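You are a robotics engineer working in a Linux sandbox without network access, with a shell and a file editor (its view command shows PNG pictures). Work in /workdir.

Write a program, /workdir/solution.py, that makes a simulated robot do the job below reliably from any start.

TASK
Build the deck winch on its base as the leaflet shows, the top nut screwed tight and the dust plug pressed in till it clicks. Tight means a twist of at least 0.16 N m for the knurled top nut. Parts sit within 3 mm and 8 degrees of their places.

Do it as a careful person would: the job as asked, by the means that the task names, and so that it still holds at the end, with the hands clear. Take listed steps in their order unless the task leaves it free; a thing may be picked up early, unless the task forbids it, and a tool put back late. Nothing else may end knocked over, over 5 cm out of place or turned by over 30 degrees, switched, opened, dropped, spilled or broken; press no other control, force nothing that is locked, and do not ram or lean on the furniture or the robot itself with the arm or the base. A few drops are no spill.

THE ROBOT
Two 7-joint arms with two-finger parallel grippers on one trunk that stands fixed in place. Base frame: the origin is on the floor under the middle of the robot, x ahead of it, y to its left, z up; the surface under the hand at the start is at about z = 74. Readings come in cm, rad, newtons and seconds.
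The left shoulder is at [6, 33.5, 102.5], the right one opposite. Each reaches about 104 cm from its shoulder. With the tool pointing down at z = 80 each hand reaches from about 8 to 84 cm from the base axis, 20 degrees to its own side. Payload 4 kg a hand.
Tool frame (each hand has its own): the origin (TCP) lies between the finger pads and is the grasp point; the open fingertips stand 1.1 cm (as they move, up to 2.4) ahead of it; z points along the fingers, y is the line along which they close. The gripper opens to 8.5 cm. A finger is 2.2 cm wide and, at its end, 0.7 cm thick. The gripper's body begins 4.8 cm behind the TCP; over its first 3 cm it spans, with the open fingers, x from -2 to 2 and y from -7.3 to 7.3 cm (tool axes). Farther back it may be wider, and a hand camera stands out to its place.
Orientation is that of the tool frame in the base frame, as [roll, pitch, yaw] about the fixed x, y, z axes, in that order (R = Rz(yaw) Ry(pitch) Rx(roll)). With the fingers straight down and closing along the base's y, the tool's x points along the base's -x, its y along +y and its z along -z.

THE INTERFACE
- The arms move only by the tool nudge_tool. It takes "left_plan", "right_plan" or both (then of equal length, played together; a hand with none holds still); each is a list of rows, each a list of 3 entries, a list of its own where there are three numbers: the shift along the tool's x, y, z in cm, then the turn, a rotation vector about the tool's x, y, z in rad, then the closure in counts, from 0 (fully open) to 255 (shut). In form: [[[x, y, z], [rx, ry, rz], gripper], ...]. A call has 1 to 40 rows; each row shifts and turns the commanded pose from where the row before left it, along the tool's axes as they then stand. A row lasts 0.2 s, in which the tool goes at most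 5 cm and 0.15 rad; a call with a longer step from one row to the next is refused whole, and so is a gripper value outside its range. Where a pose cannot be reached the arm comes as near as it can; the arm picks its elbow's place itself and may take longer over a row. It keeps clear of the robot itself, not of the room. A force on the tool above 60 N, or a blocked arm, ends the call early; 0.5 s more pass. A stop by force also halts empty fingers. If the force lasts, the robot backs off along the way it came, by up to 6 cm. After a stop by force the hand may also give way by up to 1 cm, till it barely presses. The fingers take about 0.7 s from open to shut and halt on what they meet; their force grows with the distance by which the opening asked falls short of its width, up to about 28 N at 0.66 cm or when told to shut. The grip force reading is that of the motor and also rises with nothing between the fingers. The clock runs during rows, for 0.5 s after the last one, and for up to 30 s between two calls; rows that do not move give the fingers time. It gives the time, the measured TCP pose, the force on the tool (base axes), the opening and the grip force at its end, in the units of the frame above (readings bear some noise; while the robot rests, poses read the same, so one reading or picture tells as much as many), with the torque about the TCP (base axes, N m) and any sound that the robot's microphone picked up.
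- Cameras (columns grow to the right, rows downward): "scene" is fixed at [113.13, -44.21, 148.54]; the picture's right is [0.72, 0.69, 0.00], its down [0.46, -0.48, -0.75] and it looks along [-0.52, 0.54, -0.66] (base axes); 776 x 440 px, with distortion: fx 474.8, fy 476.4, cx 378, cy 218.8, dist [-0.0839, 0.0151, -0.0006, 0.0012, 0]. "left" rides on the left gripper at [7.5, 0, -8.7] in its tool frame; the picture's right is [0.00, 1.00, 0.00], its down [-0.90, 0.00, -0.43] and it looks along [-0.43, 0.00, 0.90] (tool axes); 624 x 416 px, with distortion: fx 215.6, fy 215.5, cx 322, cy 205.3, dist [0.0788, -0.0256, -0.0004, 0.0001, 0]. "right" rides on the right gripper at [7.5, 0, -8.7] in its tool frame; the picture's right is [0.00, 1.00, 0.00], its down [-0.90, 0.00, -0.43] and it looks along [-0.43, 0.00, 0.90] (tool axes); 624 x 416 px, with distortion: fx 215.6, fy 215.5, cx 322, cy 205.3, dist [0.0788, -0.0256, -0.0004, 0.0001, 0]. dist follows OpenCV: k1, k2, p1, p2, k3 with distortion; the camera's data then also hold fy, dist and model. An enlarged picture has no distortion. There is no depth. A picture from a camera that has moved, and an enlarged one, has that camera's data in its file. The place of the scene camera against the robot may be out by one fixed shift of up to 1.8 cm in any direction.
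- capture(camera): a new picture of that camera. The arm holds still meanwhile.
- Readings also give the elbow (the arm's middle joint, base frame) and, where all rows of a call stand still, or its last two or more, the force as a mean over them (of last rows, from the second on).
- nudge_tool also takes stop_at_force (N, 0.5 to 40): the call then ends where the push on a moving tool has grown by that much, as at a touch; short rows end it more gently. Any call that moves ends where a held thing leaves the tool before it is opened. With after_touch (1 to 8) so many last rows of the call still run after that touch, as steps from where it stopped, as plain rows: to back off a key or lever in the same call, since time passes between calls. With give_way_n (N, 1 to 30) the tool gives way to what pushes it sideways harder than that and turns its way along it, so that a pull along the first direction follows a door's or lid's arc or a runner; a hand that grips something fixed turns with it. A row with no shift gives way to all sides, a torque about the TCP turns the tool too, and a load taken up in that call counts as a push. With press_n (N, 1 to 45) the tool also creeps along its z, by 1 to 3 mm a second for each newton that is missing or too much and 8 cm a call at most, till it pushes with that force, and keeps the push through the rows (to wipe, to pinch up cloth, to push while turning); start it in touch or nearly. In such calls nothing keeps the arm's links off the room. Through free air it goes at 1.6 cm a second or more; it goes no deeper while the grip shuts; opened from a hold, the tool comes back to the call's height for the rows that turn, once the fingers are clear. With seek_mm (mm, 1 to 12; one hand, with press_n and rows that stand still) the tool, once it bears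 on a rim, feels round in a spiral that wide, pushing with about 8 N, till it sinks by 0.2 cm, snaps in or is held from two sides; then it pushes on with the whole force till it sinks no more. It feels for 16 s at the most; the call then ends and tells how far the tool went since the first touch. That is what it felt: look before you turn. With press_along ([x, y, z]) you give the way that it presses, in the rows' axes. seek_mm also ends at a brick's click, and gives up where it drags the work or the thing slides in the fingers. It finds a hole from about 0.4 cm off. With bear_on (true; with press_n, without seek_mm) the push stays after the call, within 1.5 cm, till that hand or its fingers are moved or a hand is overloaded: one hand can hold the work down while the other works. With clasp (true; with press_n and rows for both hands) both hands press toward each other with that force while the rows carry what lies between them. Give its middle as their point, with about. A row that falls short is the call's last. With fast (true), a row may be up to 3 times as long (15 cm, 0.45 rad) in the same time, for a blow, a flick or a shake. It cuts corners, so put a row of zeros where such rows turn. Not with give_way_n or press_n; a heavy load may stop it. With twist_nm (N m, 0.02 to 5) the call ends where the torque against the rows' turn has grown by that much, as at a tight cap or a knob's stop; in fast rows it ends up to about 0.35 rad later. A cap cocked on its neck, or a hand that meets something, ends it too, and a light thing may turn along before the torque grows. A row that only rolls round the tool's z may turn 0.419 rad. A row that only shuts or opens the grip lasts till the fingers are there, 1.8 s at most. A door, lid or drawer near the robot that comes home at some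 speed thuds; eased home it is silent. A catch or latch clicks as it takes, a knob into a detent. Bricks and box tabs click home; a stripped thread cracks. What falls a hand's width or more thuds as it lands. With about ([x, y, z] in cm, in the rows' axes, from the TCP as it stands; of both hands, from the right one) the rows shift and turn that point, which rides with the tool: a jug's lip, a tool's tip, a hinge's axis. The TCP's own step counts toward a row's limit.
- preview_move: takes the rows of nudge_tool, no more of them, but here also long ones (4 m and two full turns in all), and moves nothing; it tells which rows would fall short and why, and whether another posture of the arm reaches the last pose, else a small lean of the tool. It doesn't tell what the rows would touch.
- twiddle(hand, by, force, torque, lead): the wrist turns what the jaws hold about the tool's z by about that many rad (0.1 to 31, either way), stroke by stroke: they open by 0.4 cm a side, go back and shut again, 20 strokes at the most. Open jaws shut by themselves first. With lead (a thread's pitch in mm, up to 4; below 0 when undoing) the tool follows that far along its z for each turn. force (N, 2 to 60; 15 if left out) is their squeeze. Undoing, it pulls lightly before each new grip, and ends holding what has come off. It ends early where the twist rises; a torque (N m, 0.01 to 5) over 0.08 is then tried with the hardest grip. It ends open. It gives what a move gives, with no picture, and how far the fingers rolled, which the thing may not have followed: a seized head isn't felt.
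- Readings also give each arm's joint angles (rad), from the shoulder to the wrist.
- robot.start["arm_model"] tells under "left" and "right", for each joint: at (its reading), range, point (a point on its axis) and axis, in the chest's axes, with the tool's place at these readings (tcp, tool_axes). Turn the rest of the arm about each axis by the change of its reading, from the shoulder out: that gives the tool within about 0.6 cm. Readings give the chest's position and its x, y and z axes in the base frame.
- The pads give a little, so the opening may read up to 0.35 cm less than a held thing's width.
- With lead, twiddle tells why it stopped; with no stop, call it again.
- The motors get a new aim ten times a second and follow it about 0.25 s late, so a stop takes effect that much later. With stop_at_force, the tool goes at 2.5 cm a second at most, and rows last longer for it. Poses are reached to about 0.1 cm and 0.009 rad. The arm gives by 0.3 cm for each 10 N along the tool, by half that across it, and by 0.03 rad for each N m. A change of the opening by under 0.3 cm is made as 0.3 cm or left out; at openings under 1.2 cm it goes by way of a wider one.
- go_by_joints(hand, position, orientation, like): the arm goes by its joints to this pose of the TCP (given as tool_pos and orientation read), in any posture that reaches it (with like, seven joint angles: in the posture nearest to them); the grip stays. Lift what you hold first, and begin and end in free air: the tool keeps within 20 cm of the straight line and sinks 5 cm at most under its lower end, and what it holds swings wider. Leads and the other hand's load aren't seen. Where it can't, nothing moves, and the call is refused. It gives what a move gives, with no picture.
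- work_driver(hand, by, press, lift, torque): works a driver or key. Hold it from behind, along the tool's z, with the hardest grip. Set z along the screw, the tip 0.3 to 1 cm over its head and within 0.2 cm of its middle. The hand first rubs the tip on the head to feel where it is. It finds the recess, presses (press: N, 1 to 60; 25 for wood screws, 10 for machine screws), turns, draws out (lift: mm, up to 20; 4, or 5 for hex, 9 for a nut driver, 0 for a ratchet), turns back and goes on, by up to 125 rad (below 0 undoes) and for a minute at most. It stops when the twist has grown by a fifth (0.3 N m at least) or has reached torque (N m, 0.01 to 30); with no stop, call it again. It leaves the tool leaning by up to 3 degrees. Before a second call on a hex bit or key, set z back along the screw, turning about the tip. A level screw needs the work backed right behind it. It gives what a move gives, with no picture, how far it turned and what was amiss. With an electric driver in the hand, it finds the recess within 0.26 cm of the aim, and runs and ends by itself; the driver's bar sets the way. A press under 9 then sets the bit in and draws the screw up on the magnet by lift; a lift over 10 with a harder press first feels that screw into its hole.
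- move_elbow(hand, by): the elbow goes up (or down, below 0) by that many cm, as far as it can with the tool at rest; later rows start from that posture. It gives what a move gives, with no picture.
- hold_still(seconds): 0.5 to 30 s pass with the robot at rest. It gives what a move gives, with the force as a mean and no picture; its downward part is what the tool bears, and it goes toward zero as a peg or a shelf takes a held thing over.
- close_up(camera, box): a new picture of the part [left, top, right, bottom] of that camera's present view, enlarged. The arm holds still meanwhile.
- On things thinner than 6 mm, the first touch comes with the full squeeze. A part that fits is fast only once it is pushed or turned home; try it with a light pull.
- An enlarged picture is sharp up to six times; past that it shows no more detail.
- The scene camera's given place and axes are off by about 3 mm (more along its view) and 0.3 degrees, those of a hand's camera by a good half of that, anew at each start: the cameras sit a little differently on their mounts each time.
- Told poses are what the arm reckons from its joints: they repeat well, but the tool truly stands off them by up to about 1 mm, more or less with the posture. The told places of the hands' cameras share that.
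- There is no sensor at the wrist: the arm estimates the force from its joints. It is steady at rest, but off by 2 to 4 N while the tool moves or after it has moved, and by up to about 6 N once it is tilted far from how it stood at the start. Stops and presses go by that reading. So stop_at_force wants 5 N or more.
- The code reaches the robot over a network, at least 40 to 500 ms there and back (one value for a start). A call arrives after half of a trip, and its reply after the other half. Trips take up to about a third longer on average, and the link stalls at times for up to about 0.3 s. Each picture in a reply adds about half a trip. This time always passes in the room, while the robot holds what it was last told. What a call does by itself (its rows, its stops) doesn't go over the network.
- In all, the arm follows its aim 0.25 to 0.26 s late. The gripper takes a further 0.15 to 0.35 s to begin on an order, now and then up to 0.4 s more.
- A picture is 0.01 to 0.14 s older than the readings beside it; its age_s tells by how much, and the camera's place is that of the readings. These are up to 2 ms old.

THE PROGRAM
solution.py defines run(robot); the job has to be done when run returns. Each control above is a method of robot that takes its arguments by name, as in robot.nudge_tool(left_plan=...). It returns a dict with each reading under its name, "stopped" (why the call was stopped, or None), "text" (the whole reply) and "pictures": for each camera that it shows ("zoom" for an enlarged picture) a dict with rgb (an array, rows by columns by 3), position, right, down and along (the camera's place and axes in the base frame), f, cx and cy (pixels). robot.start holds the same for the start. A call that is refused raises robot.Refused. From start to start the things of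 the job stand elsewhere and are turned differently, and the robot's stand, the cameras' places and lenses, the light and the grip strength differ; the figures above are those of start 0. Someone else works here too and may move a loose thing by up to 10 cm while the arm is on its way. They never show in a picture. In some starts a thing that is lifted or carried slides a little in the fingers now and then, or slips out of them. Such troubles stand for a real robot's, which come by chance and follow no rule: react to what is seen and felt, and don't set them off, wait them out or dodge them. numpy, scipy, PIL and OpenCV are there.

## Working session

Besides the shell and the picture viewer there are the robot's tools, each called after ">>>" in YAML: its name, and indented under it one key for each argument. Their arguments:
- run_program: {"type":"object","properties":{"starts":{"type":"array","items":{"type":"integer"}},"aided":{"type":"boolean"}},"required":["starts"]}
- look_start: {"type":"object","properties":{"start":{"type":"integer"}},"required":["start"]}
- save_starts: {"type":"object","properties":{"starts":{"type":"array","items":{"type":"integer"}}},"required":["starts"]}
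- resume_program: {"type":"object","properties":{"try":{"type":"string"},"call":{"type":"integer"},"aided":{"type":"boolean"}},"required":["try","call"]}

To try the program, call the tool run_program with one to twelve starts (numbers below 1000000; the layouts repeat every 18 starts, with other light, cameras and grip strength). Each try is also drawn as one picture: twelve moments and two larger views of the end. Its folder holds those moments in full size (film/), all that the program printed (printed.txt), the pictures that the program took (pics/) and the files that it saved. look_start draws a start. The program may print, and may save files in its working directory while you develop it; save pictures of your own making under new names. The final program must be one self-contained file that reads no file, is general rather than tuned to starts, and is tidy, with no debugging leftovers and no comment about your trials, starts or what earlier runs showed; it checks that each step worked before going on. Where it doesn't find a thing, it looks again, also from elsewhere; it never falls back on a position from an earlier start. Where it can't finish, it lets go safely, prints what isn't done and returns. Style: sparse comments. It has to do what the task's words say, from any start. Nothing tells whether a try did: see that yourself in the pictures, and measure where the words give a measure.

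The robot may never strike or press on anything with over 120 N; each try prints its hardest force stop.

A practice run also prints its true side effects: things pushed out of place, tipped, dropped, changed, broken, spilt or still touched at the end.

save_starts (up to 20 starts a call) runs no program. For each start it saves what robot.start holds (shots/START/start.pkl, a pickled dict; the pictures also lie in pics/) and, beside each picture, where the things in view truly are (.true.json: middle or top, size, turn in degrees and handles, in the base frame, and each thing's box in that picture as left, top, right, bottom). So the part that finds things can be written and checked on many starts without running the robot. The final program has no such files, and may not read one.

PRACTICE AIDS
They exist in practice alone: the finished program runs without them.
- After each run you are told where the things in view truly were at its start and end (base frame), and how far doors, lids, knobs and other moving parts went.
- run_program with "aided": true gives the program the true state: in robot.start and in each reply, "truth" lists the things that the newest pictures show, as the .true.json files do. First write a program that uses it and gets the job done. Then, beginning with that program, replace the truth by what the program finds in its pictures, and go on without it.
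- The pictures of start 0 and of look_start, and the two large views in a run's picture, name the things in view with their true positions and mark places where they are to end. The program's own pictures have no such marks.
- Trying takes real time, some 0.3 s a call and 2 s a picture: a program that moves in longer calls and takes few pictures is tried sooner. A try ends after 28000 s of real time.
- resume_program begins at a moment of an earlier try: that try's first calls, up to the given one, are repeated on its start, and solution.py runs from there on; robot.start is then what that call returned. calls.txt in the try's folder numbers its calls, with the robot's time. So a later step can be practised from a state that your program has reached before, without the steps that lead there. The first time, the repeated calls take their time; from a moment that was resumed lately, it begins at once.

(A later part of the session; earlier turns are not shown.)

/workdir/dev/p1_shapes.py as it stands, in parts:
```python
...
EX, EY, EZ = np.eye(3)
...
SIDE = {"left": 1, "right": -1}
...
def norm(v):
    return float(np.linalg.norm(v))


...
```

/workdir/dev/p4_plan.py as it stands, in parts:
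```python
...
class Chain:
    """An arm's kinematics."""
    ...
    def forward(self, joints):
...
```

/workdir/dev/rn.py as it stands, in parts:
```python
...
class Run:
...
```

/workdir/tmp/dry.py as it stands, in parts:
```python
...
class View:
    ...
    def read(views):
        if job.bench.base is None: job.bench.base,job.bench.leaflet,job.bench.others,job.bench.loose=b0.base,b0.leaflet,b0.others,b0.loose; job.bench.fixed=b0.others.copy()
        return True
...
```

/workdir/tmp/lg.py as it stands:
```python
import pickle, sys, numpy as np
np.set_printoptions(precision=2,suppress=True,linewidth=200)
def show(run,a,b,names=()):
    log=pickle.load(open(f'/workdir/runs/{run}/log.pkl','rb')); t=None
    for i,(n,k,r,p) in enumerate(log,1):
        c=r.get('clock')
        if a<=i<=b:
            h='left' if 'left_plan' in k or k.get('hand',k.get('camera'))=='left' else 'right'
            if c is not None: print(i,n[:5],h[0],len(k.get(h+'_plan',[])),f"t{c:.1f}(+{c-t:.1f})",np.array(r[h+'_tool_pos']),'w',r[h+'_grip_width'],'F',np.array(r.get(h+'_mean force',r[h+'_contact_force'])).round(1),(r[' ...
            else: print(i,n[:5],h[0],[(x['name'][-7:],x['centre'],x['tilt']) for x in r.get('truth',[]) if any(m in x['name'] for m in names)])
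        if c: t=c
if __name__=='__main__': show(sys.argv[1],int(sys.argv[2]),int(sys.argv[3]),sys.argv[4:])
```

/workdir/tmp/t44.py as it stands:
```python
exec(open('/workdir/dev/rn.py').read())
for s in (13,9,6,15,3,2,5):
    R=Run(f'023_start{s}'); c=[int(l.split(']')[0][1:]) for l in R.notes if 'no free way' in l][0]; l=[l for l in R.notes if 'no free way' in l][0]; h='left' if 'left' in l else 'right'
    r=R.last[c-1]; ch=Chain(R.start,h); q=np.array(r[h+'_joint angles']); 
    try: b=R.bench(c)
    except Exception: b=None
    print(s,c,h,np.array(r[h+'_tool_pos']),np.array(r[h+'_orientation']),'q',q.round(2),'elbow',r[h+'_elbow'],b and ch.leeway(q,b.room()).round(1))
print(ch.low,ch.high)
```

```bash
cd /workdir && sed -i "s/if 'no free way' in l\]/if 'TROUBLE' in l and 'no free way' in l]/g" tmp/t44.py && python3 tmp/t44.py; head -8 runs/023_start13/notes.txt | cut -c1-330; python3 tmp/lg.py 023_start9 36 46 | cut -c1-130
```

```text
13 119 left [51.95 -3.97 84.53] [-3.14   0.083 -1.565] q [ 1.    0.94  0.64  1.17  2.69 -1.23 -1.98] elbow [24.9, 4.61, 127.09] [20.5 12.6 24.2 11.3  3.7  8.1 10.7  5.9]
9 44 right [63.38  3.65 84.19] [-3.14   0.215  1.574] q [ 0.64  1.3  -0.06  0.26  0.22  1.71  0.94] elbow [38.78, -9.3, 114.0] [24.2  9.  30.   2.3 28.3  3.3 21.2  4.5]
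6 213 left [62.9  0.8 84.2] [-3.136  0.087  1.567] q [ 0.2   1.1  -0.8   0.94 -2.49 -1.27  0.76] elbow [42.69, 26.49, 122.0] [28.6 11.  22.5  9.   5.7  7.7 23.   3.6]
15 515 right [58.91 10.12 84.37] [ 3.141 -0.437  1.576] q [ 0.78  0.97  0.56  1.18  2.15 -1.09 -1.54] elbow [31.29, -9.1, 126.08] [22.8 12.3 24.9 11.4  9.1  9.5 15.1  4.2]
3 1117 right [ 80.06 -27.84  83.61] [-3.141 -0.791  1.053] q [-0.27  1.11 -0.13  1.    2.33 -0.95 -1.4 ] elbow [42.2, -43.59, 121.18] [27.8 10.9 29.3  9.6  7.2 10.9 16.5  2.6]
2 1593 left [64.94 17.02 90.31] [ 3.133 -0.784 -1.046] q [ 2.35 -1.38  1.53  1.72  1.25  0.81  0.16] elbow [35.81, 61.5, 111.19] [ 7.   8.2 15.3  8.1 18.  12.4 29.   2. ]
5 771 right [63.54 -8.23 83.63] [-3.138 -0.782 -1.056] q [ 0.56  1.14 -0.46  1.03 -2.   -1.52  0.88] elbow [38.51, -13.11, 120.41] [24.9 10.6 26.  10.  10.6  5.2 21.7  2.2]
[-3.054 -2.199 -3.054  0.035 -3.054 -2.042 -3.054] [3.054 2.199 3.054 2.531 3.054 2.042 3.054]
[4] calibrate left [ 0.14  0.11 -0.35] 0.67
[18] calibrate right [ 0.11 -0.01 -0.08] 0.68
[30] survey [('drum', [47.6, -8.6, 74.0]), ('top nut', [62.9, -13.8, 74.0]), ('thrust washer', [64.0, 28.0, 74.8]), ('roller bearing', [79.1, 2.8, 74.0]), ('roller bearing', [53.0, 7.2, 74.0]), ('bearing spacer', [39.7, 21.4, 74.0]), ('gear', [68.3, 10.7, 74.0]), ('gear', [78.4, 36.6, 74.0]), ('dust plug', [37.4, 6.9, 74.0]), ('
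[32] gauge [61.96 -1.96 74.02] [0.   0.   0.01] 0.76
[38] identify gear pin at [62. -2. 77.] -> 0.08 [62.96 -3.66 78.23] 91 true [((41.1, 7.9, 75.2), 0), ((48.2, 11.1, 75.2), 0)]
[44] identify gear pin at [56. -8. 76.] -> 0.23 [50.   -5.46 77.23] 97 true [((41.1, 7.9, 75.2), 0), ((48.2, 11.1, 75.2), 0)]
[52] identify gear pin at [68.  4. 76.] -> 0.07 [63.7  -0.51 79.69] 31 true [((41.1, 7.9, 75.2), 0), ((48.2, 11.1, 75.2), 0)]
[58] identify gear pin at [56.  4. 76.] -> 0.15 [53.4   6.36 76.02] 94 true [((41.1, 7.9, 75.2), 0), ((48.2, 11.1, 75.2), 0)]
36 nudge r 4 t59.7(+1.4) [ 66.02 -12.45  79.81] w 1.84 F [ 0.   1.5 -0.3]   
37 nudge r 8 t61.9(+2.2) [ 66.   -12.41  77.69] w 1.84 F [ 2.1 -0.5 -1. ]   
38 nudge r 1 t63.0(+1.1) [ 66.   -12.41  77.69] w 0.82 F [ 2.2 -0.3 -0.8]   
39 nudge r 4 t64.3(+1.3) [ 66.05 -12.46  79.27] w 0.82 F [ 2.6  0.  -0.4]   
40 nudge r 3 t65.7(+1.4) [ 66.09 -12.39  79.65] w 0.82 F [ 0.7  1.2 -1. ]   
41 nudge r 12 t68.6(+2.9) [63.43  3.58 83.82] w 0.82 F [ 1.  -0.4 -0.4]   
42 nudge r 5 t70.2(+1.6) [63.35  3.66 84.15] w 0.82 F [ 0.2  1.  -0.7]   
43 nudge r 1 t71.3(+1.1) [63.38  3.65 84.19] w 1.87 F [ 0.4  0.4 -0.5]   
44 nudge r 6 t73.2(+1.9) [63.36  3.69 87.16] w 1.87 F [ 1.5  1.9 -1.4]   
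45 nudge r 6 t78.0(+4.8) [63.17  3.58 90.11] w 1.87 F [ 0.   1.3 -0.3]   
46 nudge r 6 t78.8(+0.8) [63.2   3.55 90.13] w 1.87 F [-0.1  1.2 -0.4]   {'right hand out of reach, approached as far as the arm c
```

```bash
cd /workdir && cat > tmp/t45.py <<'E'
exec(open('/workdir/dev/rn.py').read())
def swivel(ch,q,side):
    p=ch.forward(q)[1]; u=(p[5]-p[1])/norm(p[5]-p[1]); e=p[3]-p[1]; e-=u*(e@u); up=EZ-u*u[2]; return round(math.degrees(math.atan2(np.cross(up,e)@u,up@e)))*-side
for d in sorted(glob.glob('runs/022_*'))[::2]+sorted(glob.glob('runs/023_*')):
    R=Run(d[5:]); out=[]
    for h in SIDE:
        ch=Chain(R.start,h); Q=np.array([l[2][h+'_joint angles'] for l in R.log if h+'_joint angles' in l[2]]); sw=[swivel(ch,q,SIDE[h]) for q in Q[::3]]
        out.append(f"q6min {Q[:,5].min():.2f} |q5|max {abs(Q[:,4]).max():.2f} swivel {min(sw)}..{max(sw)}")
    print(d[5:],*out,sep=' | ')
E
python3 tmp/t45.py; grep -h -A3 "take thrust" runs/023_start{2,5,11}/notes.txt | cut -c1-170 | head -16; grep -m1 survey runs/023_start13/notes.txt | cut -c300-
```

```text
022_start0 | q6min -0.50 |q5|max 0.82 swivel -32..25 | q6min -0.10 |q5|max 0.50 swivel -10..20
022_start12 | q6min 0.71 |q5|max 0.46 swivel -23..15 | q6min 0.45 |q5|max 0.80 swivel -28..30
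022_start16 | q6min 0.36 |q5|max 0.90 swivel -24..32 | q6min 0.18 |q5|max 0.48 swivel -9..20
022_start3 | q6min 0.16 |q5|max 0.40 swivel -8..29 | q6min 0.68 |q5|max 0.79 swivel -17..42
022_start5 | q6min -0.10 |q5|max 0.61 swivel -30..31 | q6min 0.89 |q5|max 0.19 swivel -7..12
022_start7 | q6min 0.18 |q5|max 0.46 swivel -13..19 | q6min 0.71 |q5|max 0.96 swivel -22..29
023_start1 | q6min 0.39 |q5|max 0.96 swivel -42..31 | q6min 0.32 |q5|max 1.45 swivel -55..42
023_start11 | q6min 0.62 |q5|max 1.42 swivel -66..18 | q6min 0.34 |q5|max 1.62 swivel -50..34
023_start12 | q6min 0.14 |q5|max 1.10 swivel -52..54 | q6min 0.09 |q5|max 1.41 swivel -65..30
023_start13 | q6min -1.82 |q5|max 2.74 swivel -31..51 | q6min 0.58 |q5|max 0.58 swivel -17..29
023_start15 | q6min 0.29 |q5|max 0.61 swivel -15..37 | q6min -1.57 |q5|max 2.96 swivel -62..73
023_start2 | q6min -0.32 |q5|max 2.06 swivel -87..88 | q6min 0.20 |q5|max 1.56 swivel -44..37
023_start3 | q6min 0.29 |q5|max 1.12 swivel -41..37 | q6min -1.34 |q5|max 2.44 swivel -67..74
023_start4 | q6min 0.31 |q5|max 1.07 swivel -59..25 | q6min -0.39 |q5|max 1.20 swivel -57..45
023_start5 | q6min -0.59 |q5|max 2.02 swivel -39..94 | q6min -1.55 |q5|max 2.43 swivel -26..71
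023_start6 | q6min -1.90 |q5|max 2.52 swivel -21..48 | q6min 0.35 |q5|max 1.03 swivel -61..37
023_start8 | q6min -0.14 |q5|max 1.03 swivel -74..55 | q6min -0.53 |q5|max 1.24 swivel -62..36
023_start9 | q6min 0.87 |q5|max 0.23 swivel 4..16 | q6min 0.87 |q5|max 0.36 swivel 0..28
[911] take thrust washer right [ 65.89 -17.85  75.05] cost 5.01 grip [0.9  0.   2.12] 24.00 pick [-180.   24.] put [67.74 11.11 80.47] [-105.   24.] direct
[913]  look [ 0.   -0.15  0.  ] 0.19 0.66
[915]  down [ 0.02  0.01  0.2  -0.01  0.  ] False [0.6, -2.0, -0.8] depth 0.75 gap -0.50
[916]   * nudge_tool stopped in row 1 (right hand): the held thing left the tool; the commanded pose is now the measured one {}
--
[946] take thrust washer right [ 66.56 -18.03  75.05] cost 9.78 grip [-0.9   0.    2.12] -24.00 pick [-15. -24.] put [67.74 11.11 80.47] [-285.  -24.] direct
[948]  look [-0.13 -0.14  0.  ] 0.17 0.66
[950]  down [ 0.03 -0.05  0.22 -0.01 -0.  ] False [1.0, -1.1, 0.7] depth 0.75 gap -0.50
[951]   * nudge_tool stopped in row 1 (right hand): the held thing left the tool; the commanded pose is now the measured one {}
--
[180] take thrust washer left [ 66.31 -12.86  75.03] cost 4.46 grip [0.9  0.   2.12] 24.00 pick [180.  24.] put [67.8  17.89 80.45] [105.  24.] direct
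[183]  look [ 0.02 -0.12  0.  ] 0.78 0.64
[185]  down [ 0.01 -0.04  0.2   0.    0.  ] False [-0.3, -0.9, 0.3] depth 0.75 gap -0.50
[186]  shut 0.00 [ 0.11 -0.18  0.85  0.    0.01] [-0.1, 0.8, 5.4]
--
[533] take thrust washer left [58.9  23.04 75.05] cost 4.87 grip [-0.   -0.    1.91] 0.00 pick [180.   0.] put [57.05 -6.98 80.26] [105.   0.] direct
t plug', [37.4, 6.9, 74.0]), ('drive shaft', [78.7, -26.5, 74.0]), ('gear pin', [41.2, 8.0, 74.0])]
```

```bash
cd /workdir && wc -l dev/p*.py && cat dev/p1_shapes.py dev/p2_vision.py
```

```text
  249 dev/p1_shapes.py
  174 dev/p2_vision.py
  343 dev/p3_survey.py
  301 dev/p4_plan.py
  168 dev/p5_arm.py
  374 dev/p6_job.py
 1609 total
"""Builds the deck winch as its leaflet shows. Lengths in cm, angles in rad."""
import collections
import functools
import itertools
import math

import cv2
import numpy as np

EX, EY, EZ = np.eye(3)
ZERO = np.zeros(3)
DOWN = np.diag([-1.0, 1.0, -1.0])
DEG = math.pi / 180
SIDE = {"left": 1, "right": -1}


class Trouble(Exception):
    """Something went wrong that another attempt may mend; the weight is what it takes of the patience."""

    def __init__(self, what, weight=1, where=None):
        super().__init__(what)
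        self.weight, self.where = weight, where


class GiveUp(Exception):
    """The job cannot be finished."""


def norm(v):
    return float(np.linalg.norm(v))


def rot(vector):
    return cv2.Rodrigues(np.asarray(vector, float))[0]


def rotvec(R):
    v = np.array([R[2, 1] - R[1, 2], R[0, 2] - R[2, 0], R[1, 0] - R[0, 1]]) / 2
    return v * math.atan2(norm(v), (np.trace(R) - 1) / 2) / max(norm(v), 1e-12)


def attitude(yaw, tilt):
    """Tool axes with the jaws' line level; a positive tilt lifts the camera's side."""
    return rot(EZ * yaw) @ DOWN @ rot(EY * tilt)


def leaning(heading, lean):
    return rot(EZ * heading) @ rot(EY * lean)


def wrap(angle):
    return (angle + math.pi) % (2 * math.pi) - math.pi


class Frame:
    def __init__(self, o, R=np.eye(3)):
        self.o, self.R = np.array(o, float), R

    def __call__(self, points):
        return np.asarray(points, float) @ self.R.T + self.o

    def __matmul__(self, other):
        return Frame(self(other.o), self.R @ other.R)

    def inverse(self):
        return Frame(-self.R.T @ self.o, self.R.T)

    def moved(self, shift, turn=ZERO):
        return Frame(self.o + shift, rot(turn) @ self.R)


def tool_frame(pose):
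    """A pose is (x, y, z, yaw, tilt)."""
    return Frame(pose[:3], attitude(*pose[3:]))


def circle(x, y, z, r, gap=0.09):
    """Points on a level circle, and the tangents there."""
    a = np.linspace(0, 2 * math.pi, int(np.clip(2 * math.pi * r / gap, 24, 120)), endpoint=False)
    return (np.c_[x + r * np.cos(a), y + r * np.sin(a), z + 0 * a], np.c_[-np.sin(a), np.cos(a), 0 * a])


def line(a, b, n):
    a, b = np.array(a, float), np.array(b, float)
    return a + np.linspace(0.06, 0.94, n)[:, None] * (b - a), np.tile((b - a) / norm(b - a), (n, 1))


def joined(edges):
    return np.concatenate([e[0] for e in edges]), np.concatenate([e[1] for e in edges])


class Turned:
    """A turned shape: its outline as (radius, height) and the rims that show as edges."""
    RES = 0.02

    def __init__(self, outline, rims, extra=()):
        self.outline = np.array(outline, float)
        self.radius, self.height = self.outline.max(0)
        self.rims = joined([circle(0, 0, z, r) for r, z in rims] + list(extra))
        body = np.zeros((int(self.height / self.RES) + 8, int(self.radius / self.RES) + 8), np.uint8)
        both = np.where(self.outline[:, :1] == 0, self.outline - [1, 0], self.outline)
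        cv2.fillPoly(body, [np.round(both / self.RES + [0, 3]).astype(np.int32)], 1)
        self.body = cv2.erode(body, np.ones((5, 5), np.uint8))
        skin = [np.linspace(a, b, int(norm(b - a) / 0.15) + 2) for a, b in zip(self.outline, np.roll(self.outline, 1, 0))]
        self.cloud = np.concatenate([circle(0, 0, z, r, 0.15)[0] for r, z in np.concatenate(skin)])

    def hides(self, points, eye):
        rays, size = eye - points, math.hypot(2 * self.radius, self.height)
        rays /= np.linalg.norm(rays, axis=1, keepdims=True)
        nearest = np.maximum(((EZ * self.height / 2 - points) * rays).sum(1) - size / 2, 0)
        steps = nearest[:, None] + np.linspace(0.25, 1, 60) ** 3 * size
        q = points[:, None] + rays[:, None] * steps[..., None]
        i = np.clip(q[..., 2] / self.RES + 3.5, 0, self.body.shape[0] - 1).astype(int)
        j = np.minimum(np.hypot(q[..., 0], q[..., 1]) / self.RES + 0.5, self.body.shape[1] - 1).astype(int)
        return self.body[i, j].any(1)

    def edges(self, eye):
        edges, far = [self.rims], math.hypot(eye[0], eye[1])
        for (r, z0), (r1, z1) in zip(self.outline, self.outline[1:]):
            if r == r1 and z1 - z0 > 0.6 and 0 < r < far:
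                for s in (-1, 1):
                    a = math.atan2(eye[1], eye[0]) + s * math.acos(r / far)
                    x, y = r * math.cos(a), r * math.sin(a)
                    edges.append(line((x, y, z0), (x, y, z1), int(min(z1 - z0, 3) * 7 * far / norm(eye)) + 2))
        points, tangents = joined(edges)
        seen = ~self.hides(points, eye)
        return points[seen], tangents[seen]


class Wires:
    def __init__(self, edges):
        self.all = joined(edges)

    def edges(self, eye):
        return self.all


class Group:
    """Things as one shape in a frame; those in `hiding` only hide the others."""

    def __init__(self, frame, shown, hiding=()):
        self.shown, self.hiding = ([(t.part, frame.inverse() @ t.frame) for t in some] for some in (shown, hiding))

    def edges(self, eye):
        edges = []
        for shape, frame in self.shown:
            points, tangents = shape.edges(frame.inverse()(eye))
            points, tangents = frame(points), tangents @ frame.R.T
            for other, place in self.shown + self.hiding:
                if place is not frame:
                    seen = ~other.hides(place.inverse()(points), place.inverse()(eye))
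                    points, tangents = points[seen], tangents[seen]
            edges.append((points, tangents))
        return joined(edges)


class Part(Turned):
    """spot: height, inner and outer radius of a face in the part's colour.

    grip: the width there, the lowest and highest height of that band, and where the pads had best end.
    """

    def __init__(self, name, outline, rims, colour, spot, grip, two_way=False, lying=90):
        super().__init__(outline, rims or [corner for corner in outline if corner[0]])
        self.name, self.colour, self.spot, self.two_way = name, colour, spot, two_way
        self.width, *self.band, self.pad_end = grip
        if self.width / 2 > self.radius:
            self.radius = self.width / 2
            self.cloud = np.concatenate([self.cloud] + [circle(0, 0, z, self.radius)[0] for z in self.band])
        self.lying, self.size = lying * DEG, max(self.radius, self.height / 2)


def ring(bore, radius, height, bevel):
    half = [(bore, bevel), (bore + bevel, 0), (radius - bevel, 0), (radius, bevel)]
    return half + [(r, height - z) for r, z in half[::-1]]


PIN = Part("gear pin", [(0, 0), (0.3, 0), (0.4, 0.1), (0.4, 2.4), (0.3, 2.5), (0, 2.5)],
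           None, "bare", (2.5, 0, 0.33), (0.8, 1.2, 2.4, 1.2), True)
GEAR = Part("gear", [(0.43, 0), (1.16, 0), (1.16, 1.2), (0.43, 1.2)],
            [(0.43, 1.2), (0.43, 1.2), (1.16, 1.2), (1.4, 1.2), (0.43, 0)],
            "brass", (1.2, 0.5, 1.2), (2.8, 0.25, 1.2, 0.25), True)
WASHER = Part("thrust washer", ring(1.25, 2.2, 0.4, 0.08), None,
              "red", (0.4, 1.3, 2.15), (4.4, 0.04, 0.36, -0.3), True)
BEARING = Part("roller bearing", ring(1.25, 1.8, 1.8, 0.12), None,
               "black", (1.8, 1.3, 1.75), (3.6, 0.35, 1.7, 0.35), True)
SPACER = Part("bearing spacer", ring(1.25, 1.75, 1.2, 0.08), None,
              "white", (1.2, 1.3, 1.7), (3.5, 0.25, 1.15, 0.25), True)
SHAFT = Part("drive shaft", [(0, 0), (0.7, 0), (0.7, 5.0), (1.1, 5.0), (1.1, 6.4), (0.6, 6.4), (0.6, 5.4), (0, 5.4)],
             [(0.64, 0), (0.7, 0.06), (1.1, 5.0), (1.1, 6.34), (1.04, 6.4), (0.6, 6.4)],
             "bare", (6.4, 0.65, 1.05), (2.2, 5.2, 6.35, 5.2), lying=85.4)
DRUM = Part("drum", [(4.8, 0), (5.3, 0), (5.3, 1.5), (5.0, 2.1), (2.5, 3.5), (2.5, 5.1), (2.9, 5.6), (2.9, 6.87),
                     (2.82, 6.95), (1.87, 6.95), (1.87, 2), (4.8, 1.5)],
            [(1.87, 6.95), (2.82, 6.95), (2.9, 6.87), (5.0, 2.1)], "bare", (2.1, 3.4, 4.8), (5.8, 5.6, 6.85, 4.5))
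NUT = Part("top nut", [(1.225, 0), (2.0, 0), (2.2, 0.2), (2.2, 1.2), (2.0, 1.4), (1.225, 1.4)],
           None, "brass", (1.4, 1.3, 2.0), (4.5, 0.25, 1.2, 0.25), True)
PLUG = Part("dust plug", [(0, 0), (0.55, 0), (0.55, 1.0), (1.25, 1.0), (1.25, 1.68), (1.13, 1.8), (0, 1.8)],
            [(1.25, 1.0), (1.25, 1.68), (1.13, 1.8), (0.55, 0)], "black", (1.8, 0, 1.2), (2.5, 1.0, 1.7, 0.7))
COUNTS = {DRUM: 1, NUT: 1, WASHER: 1, BEARING: 2, SPACER: 1, GEAR: 2, PLUG: 1, SHAFT: 1, PIN: 2}

STAND, PLATE, DISC, COLLAR, POST, PIN_CIRCLE = 0.8, 1.5, 2.7, 4.3, 10.8, 3.1
SIGNS = list(itertools.product((-1, 1), repeat=2))
BASE = Turned(
    [(0, 0), (5.5, 0), (5.5, DISC - 0.2), (5.3, DISC), (1.6, DISC), (1.6, COLLAR), (1.2, COLLAR), (1.2, POST - 0.12),
     (1.08, POST), (0, POST)], [(5.3, DISC), (1.08, POST), (0.82, POST)],
    [circle(x * a, y * b, z + 0.03, r) for x, y in SIGNS for a, b, z in ((3.6, 2.6, DISC), (5.8, 5.8, PLATE))
     for r in (0.175, 0.38)] + [circle(0, y * PIN_CIRCLE, DISC, 0.43, 0.05) for y in (-1, 1)])

# The leaflet's frame lies mid-way along its foot, with x pointing to the reader.
SHEET_HALF, SHEET_RUN, SHEET_TOP, SHEET_DEPTH = 21.0, 13.6, 26.5, 19.3
SHEET = Wires([line((0, -SHEET_HALF, 0.1), (0, SHEET_HALF, 0.1), 60),
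               line((-SHEET_RUN, -SHEET_HALF, SHEET_TOP), (-SHEET_RUN, SHEET_HALF, SHEET_TOP), 20)]
              + [line((0, y, 0.1), (-SHEET_RUN, y, SHEET_TOP), 40) for y in (-SHEET_HALF, SHEET_HALF)])
SHEET_BULK = np.array([(x + (-SHEET_RUN - x) * k, y, (SHEET_TOP + 1) * k) for x in (0.7, -SHEET_DEPTH - 1)
                       for k in np.linspace(0, 1, 12) for y in np.linspace(-SHEET_HALF - 1, SHEET_HALF + 1, 18)])

OPEN, SHUT = 8.53, -0.1


def tip_ahead(width):
    """How far the fingertips stand ahead of the TCP at an opening."""
    return math.sqrt(5.75 ** 2 - (3.7 - (OPEN - width) / 2) ** 2) - 3.3


def hand_boxes(width):
    """The hand as (low, high) corners in the tool frame; the pads come first."""
    h, t = width / 2, tip_ahead(width)
    finger = [(1.1, h, h + 0.7, t - 3.75, t), (0.85, h + 0.7, h + 1.4, t - 3.75, t - 0.7),
              (1.4, h + 0.1, h + 2.0, t - 5.2, t - 3.6), (1.4, h + 1.4, h + 3.2, t - 10, t - 4.1)]
    for k in (0.2, 0.5, 0.8):
        y, z = (h + 0.75) * (1 - k) + 1.32 * k, (t - 4.44) * (1 - k) - 7.75 * k
        finger.append((1.95, y - 0.75, y + 0.9, z - 0.9, z + 0.9))
    boxes = [((-x, min(s * y0, s * y1), z0), (x, max(s * y0, s * y1), z1))
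             for x, y0, y1, z0, z1 in finger for s in (-1, 1)]
    boxes += [((-2, -4.4, -9), (2, 4.4, -6.1)), ((-3.2, -2, -9), (3.2, 2, -6.9)), ((-3.8, -4.3, -22), (3.8, 4.3, -8.6)),
              ((-5.3, -1.6, -12.3), (-2.9, 1.6, -8.4)), ((3, -4.6, -16), (7.7, 4.6, -13.3)),
              ((3, -1.3, -12.5), (9.8, 1.3, -8.2))]
    return np.array(boxes, float)


def pad_edges(width):
    h, t, edges = width / 2, tip_ahead(width), []
    for s in (-1, 1):
        edges += [line((-1.1, s * h, t - 0.7), (-1.1, s * h, t - 3.7), 25),
                  line((-0.55, s * h, t), (0.55, s * h, t), 12),
                  line((0.97, s * (h + 0.1), t - 0.14), (0.97, s * (h + 0.6), t - 0.14), 25),
                  line((1.1, s * (h + 0.7), t - 0.5), (1.1, s * (h + 0.7), t - 3.7), 20),
                  line((1.1, s * (h + 0.2), t - 3.75), (1.1, s * (h + 0.7), t - 3.75), 15)]
    return Wires(edges)


# ---------------------------------------------------------------- pictures

BINS = 12


class View:
    """A picture without distortion, with its camera's frame and the hand that it shows."""

    def __init__(self, picture, camera, tool=None, width=OPEN):
        self.camera, self.tool, self.width = camera, tool, width
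        self.K = np.array([[picture["f"], 0, picture["cx"]], [0, picture.get("fy", picture["f"]), picture["cy"]],
                           [0, 0, 1.0]])
        rgb = np.asarray(picture["rgb"], np.float32)[..., :3]
        self.valid = np.ones(rgb.shape[:2], np.float32)
        if picture.get("dist") is not None:
            dist = np.array(picture["dist"], float)
            rgb, self.valid = cv2.undistort(rgb, self.K, dist), cv2.undistort(self.valid, self.K, dist)
        self.valid = cv2.erode((self.valid > 0.99).astype(np.float32), np.ones((5, 5)), borderValue=0)
        self.rgb = cv2.GaussianBlur(rgb, (0, 0), 0.8)
        root = np.sqrt(self.rgb + 10)
        self.slopes = [cv2.Sobel(root, -1, *d, ksize=3, scale=1 / 8) for d in ((1, 0), (0, 1))]
        self.grain = float(np.median(np.linalg.norm(self.slopes[0], axis=2)[self.valid > 0]))
        self.masks = {}

    def pixels(self, points):
        q = (np.asarray(points) - self.camera.o) @ self.camera.R @ self.K.T
        return q[..., :2] / np.maximum(q[..., 2:], 0.5)

    def scale(self, point):
        """Pixels to the cm at a point."""
        return self.K[0, 0] / max(float((point - self.camera.o) @ self.camera.R[:, 2]), 0.5)

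    @staticmethod
    def read(image, uv):
        flat = np.clip(uv, -9, 9999).astype(np.float32).reshape(len(uv), -1, 2)
        return cv2.remap(image, flat, None, cv2.INTER_LINEAR).reshape(uv.shape[:-1] + image.shape[2:])

    def sees(self, points, margin=0.06):
        seen = self.read(self.valid, self.pixels(points)) > 0.99
        if self.tool is not None:
            local = self.tool.inverse()
            start, boxes = local(points)[:, None], hand_boxes(self.width)[:-2]
            ray = local(self.camera.o) - start + 1e-9
            a, b = (boxes[:, 0] - margin - start) / ray, (boxes[:, 1] + margin - start) / ray
            seen &= ~(np.maximum(np.minimum(a, b).max(2), 0) < np.minimum(np.maximum(a, b).min(2), 1)).any(1)
        return seen

    def blank(self, points):
        """Leaves out what lies behind a convex thing."""
        points = points[(points - self.camera.o) @ self.camera.R[:, 2] > 2]
        if len(points) > 2:
            cv2.fillConvexPoly(self.valid, cv2.convexHull(np.clip(self.pixels(points), -9e3, 9e3).astype(np.int32)), 0)
            self.masks = {}

    def mask(self, name):
        """Where the picture has a kind of colour, judged against the green bench top."""
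        if not self.masks:
            r, g, b = np.moveaxis(self.rgb + 6, 2, 0)
            green = (g > 1.13 * r) & (g > 0.93 * b) & (self.valid > 0)
            top = np.median(self.rgb[green] + 6, 0) if green.mean() > 0.02 else np.array([100, 138, 124])
            red, blue, light = np.log(r / g * top[1] / top[0]), np.log(b / g * top[1] / top[2]), g / top[1]
            bench = (red < 0.15) & (red > -0.25) & (abs(blue) < 0.16) & (light > 0.45) & (light < 1.6)
            free = self.valid.copy()
            for box in [] if self.tool is None else hand_boxes(self.width)[:-2] + [[-0.25], [0.25]]:
                corners = self.pixels(self.tool(list(itertools.product(*box.T))))
                cv2.fillConvexPoly(free, cv2.convexHull(np.clip(corners, -3e3, 3e3).astype(np.int32)), 0)
            kinds = {"bench": bench, "bare": ~bench & (blue > -0.08), "red": red > 0.95,
                     "black": (light < 0.62) & (blue > -0.07) & (red < 0.6) & ~bench,
                     "white": ~bench & (light > 0.9) & (blue > -0.02) & (red < 0.6),
                     "brass": (red < 0.95) & ((blue < -0.3) | (blue < -0.12) & (g > 235))}
            self.masks = {kind: found & (free > 0) for kind, found in dict(kinds, free=True).items()}
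        return self.masks[name].astype(np.float32)

    def mute(self, shape, frame):
        """Wipes out the edges that a known thing accounts for."""
        points, tangents = shape.edges(frame.inverse()(self.camera.o))
        strokes = self.pixels(frame(points[:, None] + tangents[:, None] * [[-0.15], [0.15]]))
        known = np.zeros(self.valid.shape, np.uint8)
        cv2.polylines(known, np.round(np.clip(strokes, -9e3, 9e3)).astype(np.int32), False, 1, 5)
        for slope in self.slopes:
            slope[known > 0] = 0

    def nearness(self, blur):
        """For each of several directions, one under the other: how near each pixel is to an edge that runs so."""
        gx, gy = self.slopes
        floor = 1000 * (0.03 + self.grain)
        edges = cv2.Canny(np.int16(1000 * gx), np.int16(1000 * gy), floor, 1.5 * floor, L2gradient=True) > 0
        angle = np.arctan2(2 * (gx * gy).sum(2), (gx * gx - gy * gy).sum(2)) / 2 + math.pi / 2
        fields = []
        for direction in np.arange(BINS) * math.pi / BINS:
            along = edges & (np.cos(2 * (angle - direction)) > 0.8) & (self.valid > 0)
            near = np.exp(-0.5 * (cv2.distanceTransform(np.uint8(~along), cv2.DIST_L2, 3) / blur) ** 2)
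            fields.append(near - 0.5 * cv2.GaussianBlur(near, (0, 0), 4 * blur))
        return np.concatenate(fields)

    def profiles(self, points, tangents, reach):
        """Normals of the model's edges, and offsets and strengths of the picture's edges along them."""
        uv = self.pixels(points)
        along = self.pixels(points + 0.01 * tangents) - uv
        along /= np.linalg.norm(along, axis=1, keepdims=True) + 1e-12
        normal = along[:, ::-1] * [1, -1]
        offsets = np.arange(-reach - 1, reach + 2.0)
        at = uv[:, None] + normal[:, None] * offsets[:, None]
        gx, gy = (self.read(s, at) for s in self.slopes)
        across, askew = (np.linalg.norm(gx * d[:, None, :1] + gy * d[:, None, 1:], axis=2) for d in (normal, along))
        a, b, c = across[:, :-2], across[:, 1:-1], across[:, 2:]
        clear = np.maximum(b - 1.5 * askew[:, 1:-1] - self.grain, 0)
        strength = (b > a) * (b >= c) * clear / (clear + 0.06) * (self.read(self.valid, at[:, 1:-1]) > 0.99)
        return normal, offsets[1:-1] + np.clip((a - c) / (2 * (a - 2 * b + c) - 1e-9), -0.5, 0.5), strength


def shifts(*directions):
    return [(np.array(d, float), ZERO) for d in directions]


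FLAT = shifts(EX, EY)
SPIN = [(ZERO, EZ * 0.2)]


def turns(frame, pivot, *axes):
    return [(np.cross(0.2 * axis, frame.o - pivot), 0.2 * axis) for axis in axes]


def fit(views, shape, frame, moves, reach, stiffness=0.0, margin=0.06, rough=0.0):
    """Moves a shape till its edges lie on the pictures' edges; gives its frame and the share of edges met.

    moves are (shift, turn) pairs; the first two are searched within reach, the rest refined from `rough` off.
    """
    support, total = 0.0, np.zeros(len(moves))
    for coarse in (True, False):
        rows = []
        for view in views:
            points, tangents = shape.edges(frame.inverse()(view.camera.o))
            points, tangents = frame(points), tangents @ frame.R.T
            seen = view.sees(points, margin) if len(points) else np.zeros(0, bool)
            if seen.sum() < max(12, 0.2 * len(seen)):
                continue
            points, tangents, scale = points[seen], tangents[seen], view.scale(frame.o)
            blur = max(1.2, scale * reach / 14, scale * rough) if coarse else 1.5
            span = int(min(scale * reach * 1.5, 150) + 3 * blur) if coarse else 6
            normal, offset, strength = view.profiles(points, tangents, span)
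            gains = [((view.pixels(points + 0.01 * (v + np.cross(w, points - frame.o))) - view.pixels(points))
                      * normal).sum(1) / 0.01 for v, w in moves]
            rows.append((np.stack(gains, 1), offset, strength, blur, span))
        if not rows:
            return frame, 0.0
        step = np.zeros(len(moves))
        if coarse:
            ticks = np.linspace(-reach, reach, 29)
            grid = np.array(list(itertools.product(ticks, ticks)))
            score = -1e-3 * (grid ** 2).sum(1)
            for gain, _, strength, blur, span in rows:
                gaps = np.arange(2 * span + 1)
                bell = np.exp(-0.5 * ((gaps[:, None] - gaps) / blur) ** 2).astype(np.float32)
                spread = np.minimum(strength @ bell, 1)
                index = np.clip(np.round(gain[:, :2] @ grid.T).astype(int) + span, 0, 2 * span)
                score = score + np.take_along_axis(spread, index, 1).sum(0)
            step[:2] = grid[score.argmax()]
        for share in (1, 1, 0.7, 0.7, 0.4, 0.4, 0.2, 0, 0):
            lhs, rhs, met = np.diag(stiffness + np.full(len(moves), 1.0)), -stiffness * (total + step), []
            for gain, offset, strength, blur, _ in rows:
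                miss = offset - (gain @ step)[:, None]
                weight = strength * np.exp(-0.5 * (miss / (1 + share * (1.3 * blur - 1))) ** 2)
                pick = np.arange(len(gain)), weight.argmax(1)
                lhs += (gain.T * weight[pick]) @ gain
                rhs = rhs + (gain.T * weight[pick]) @ miss[pick]
                met.append(weight[pick])
            step += np.linalg.solve(lhs, rhs)
        total += step
        support = float(np.concatenate(met).mean())
        frame = frame.moved(step @ np.array([m[0] for m in moves]), step @ np.array([m[1] for m in moves]))
    return frame, support
```

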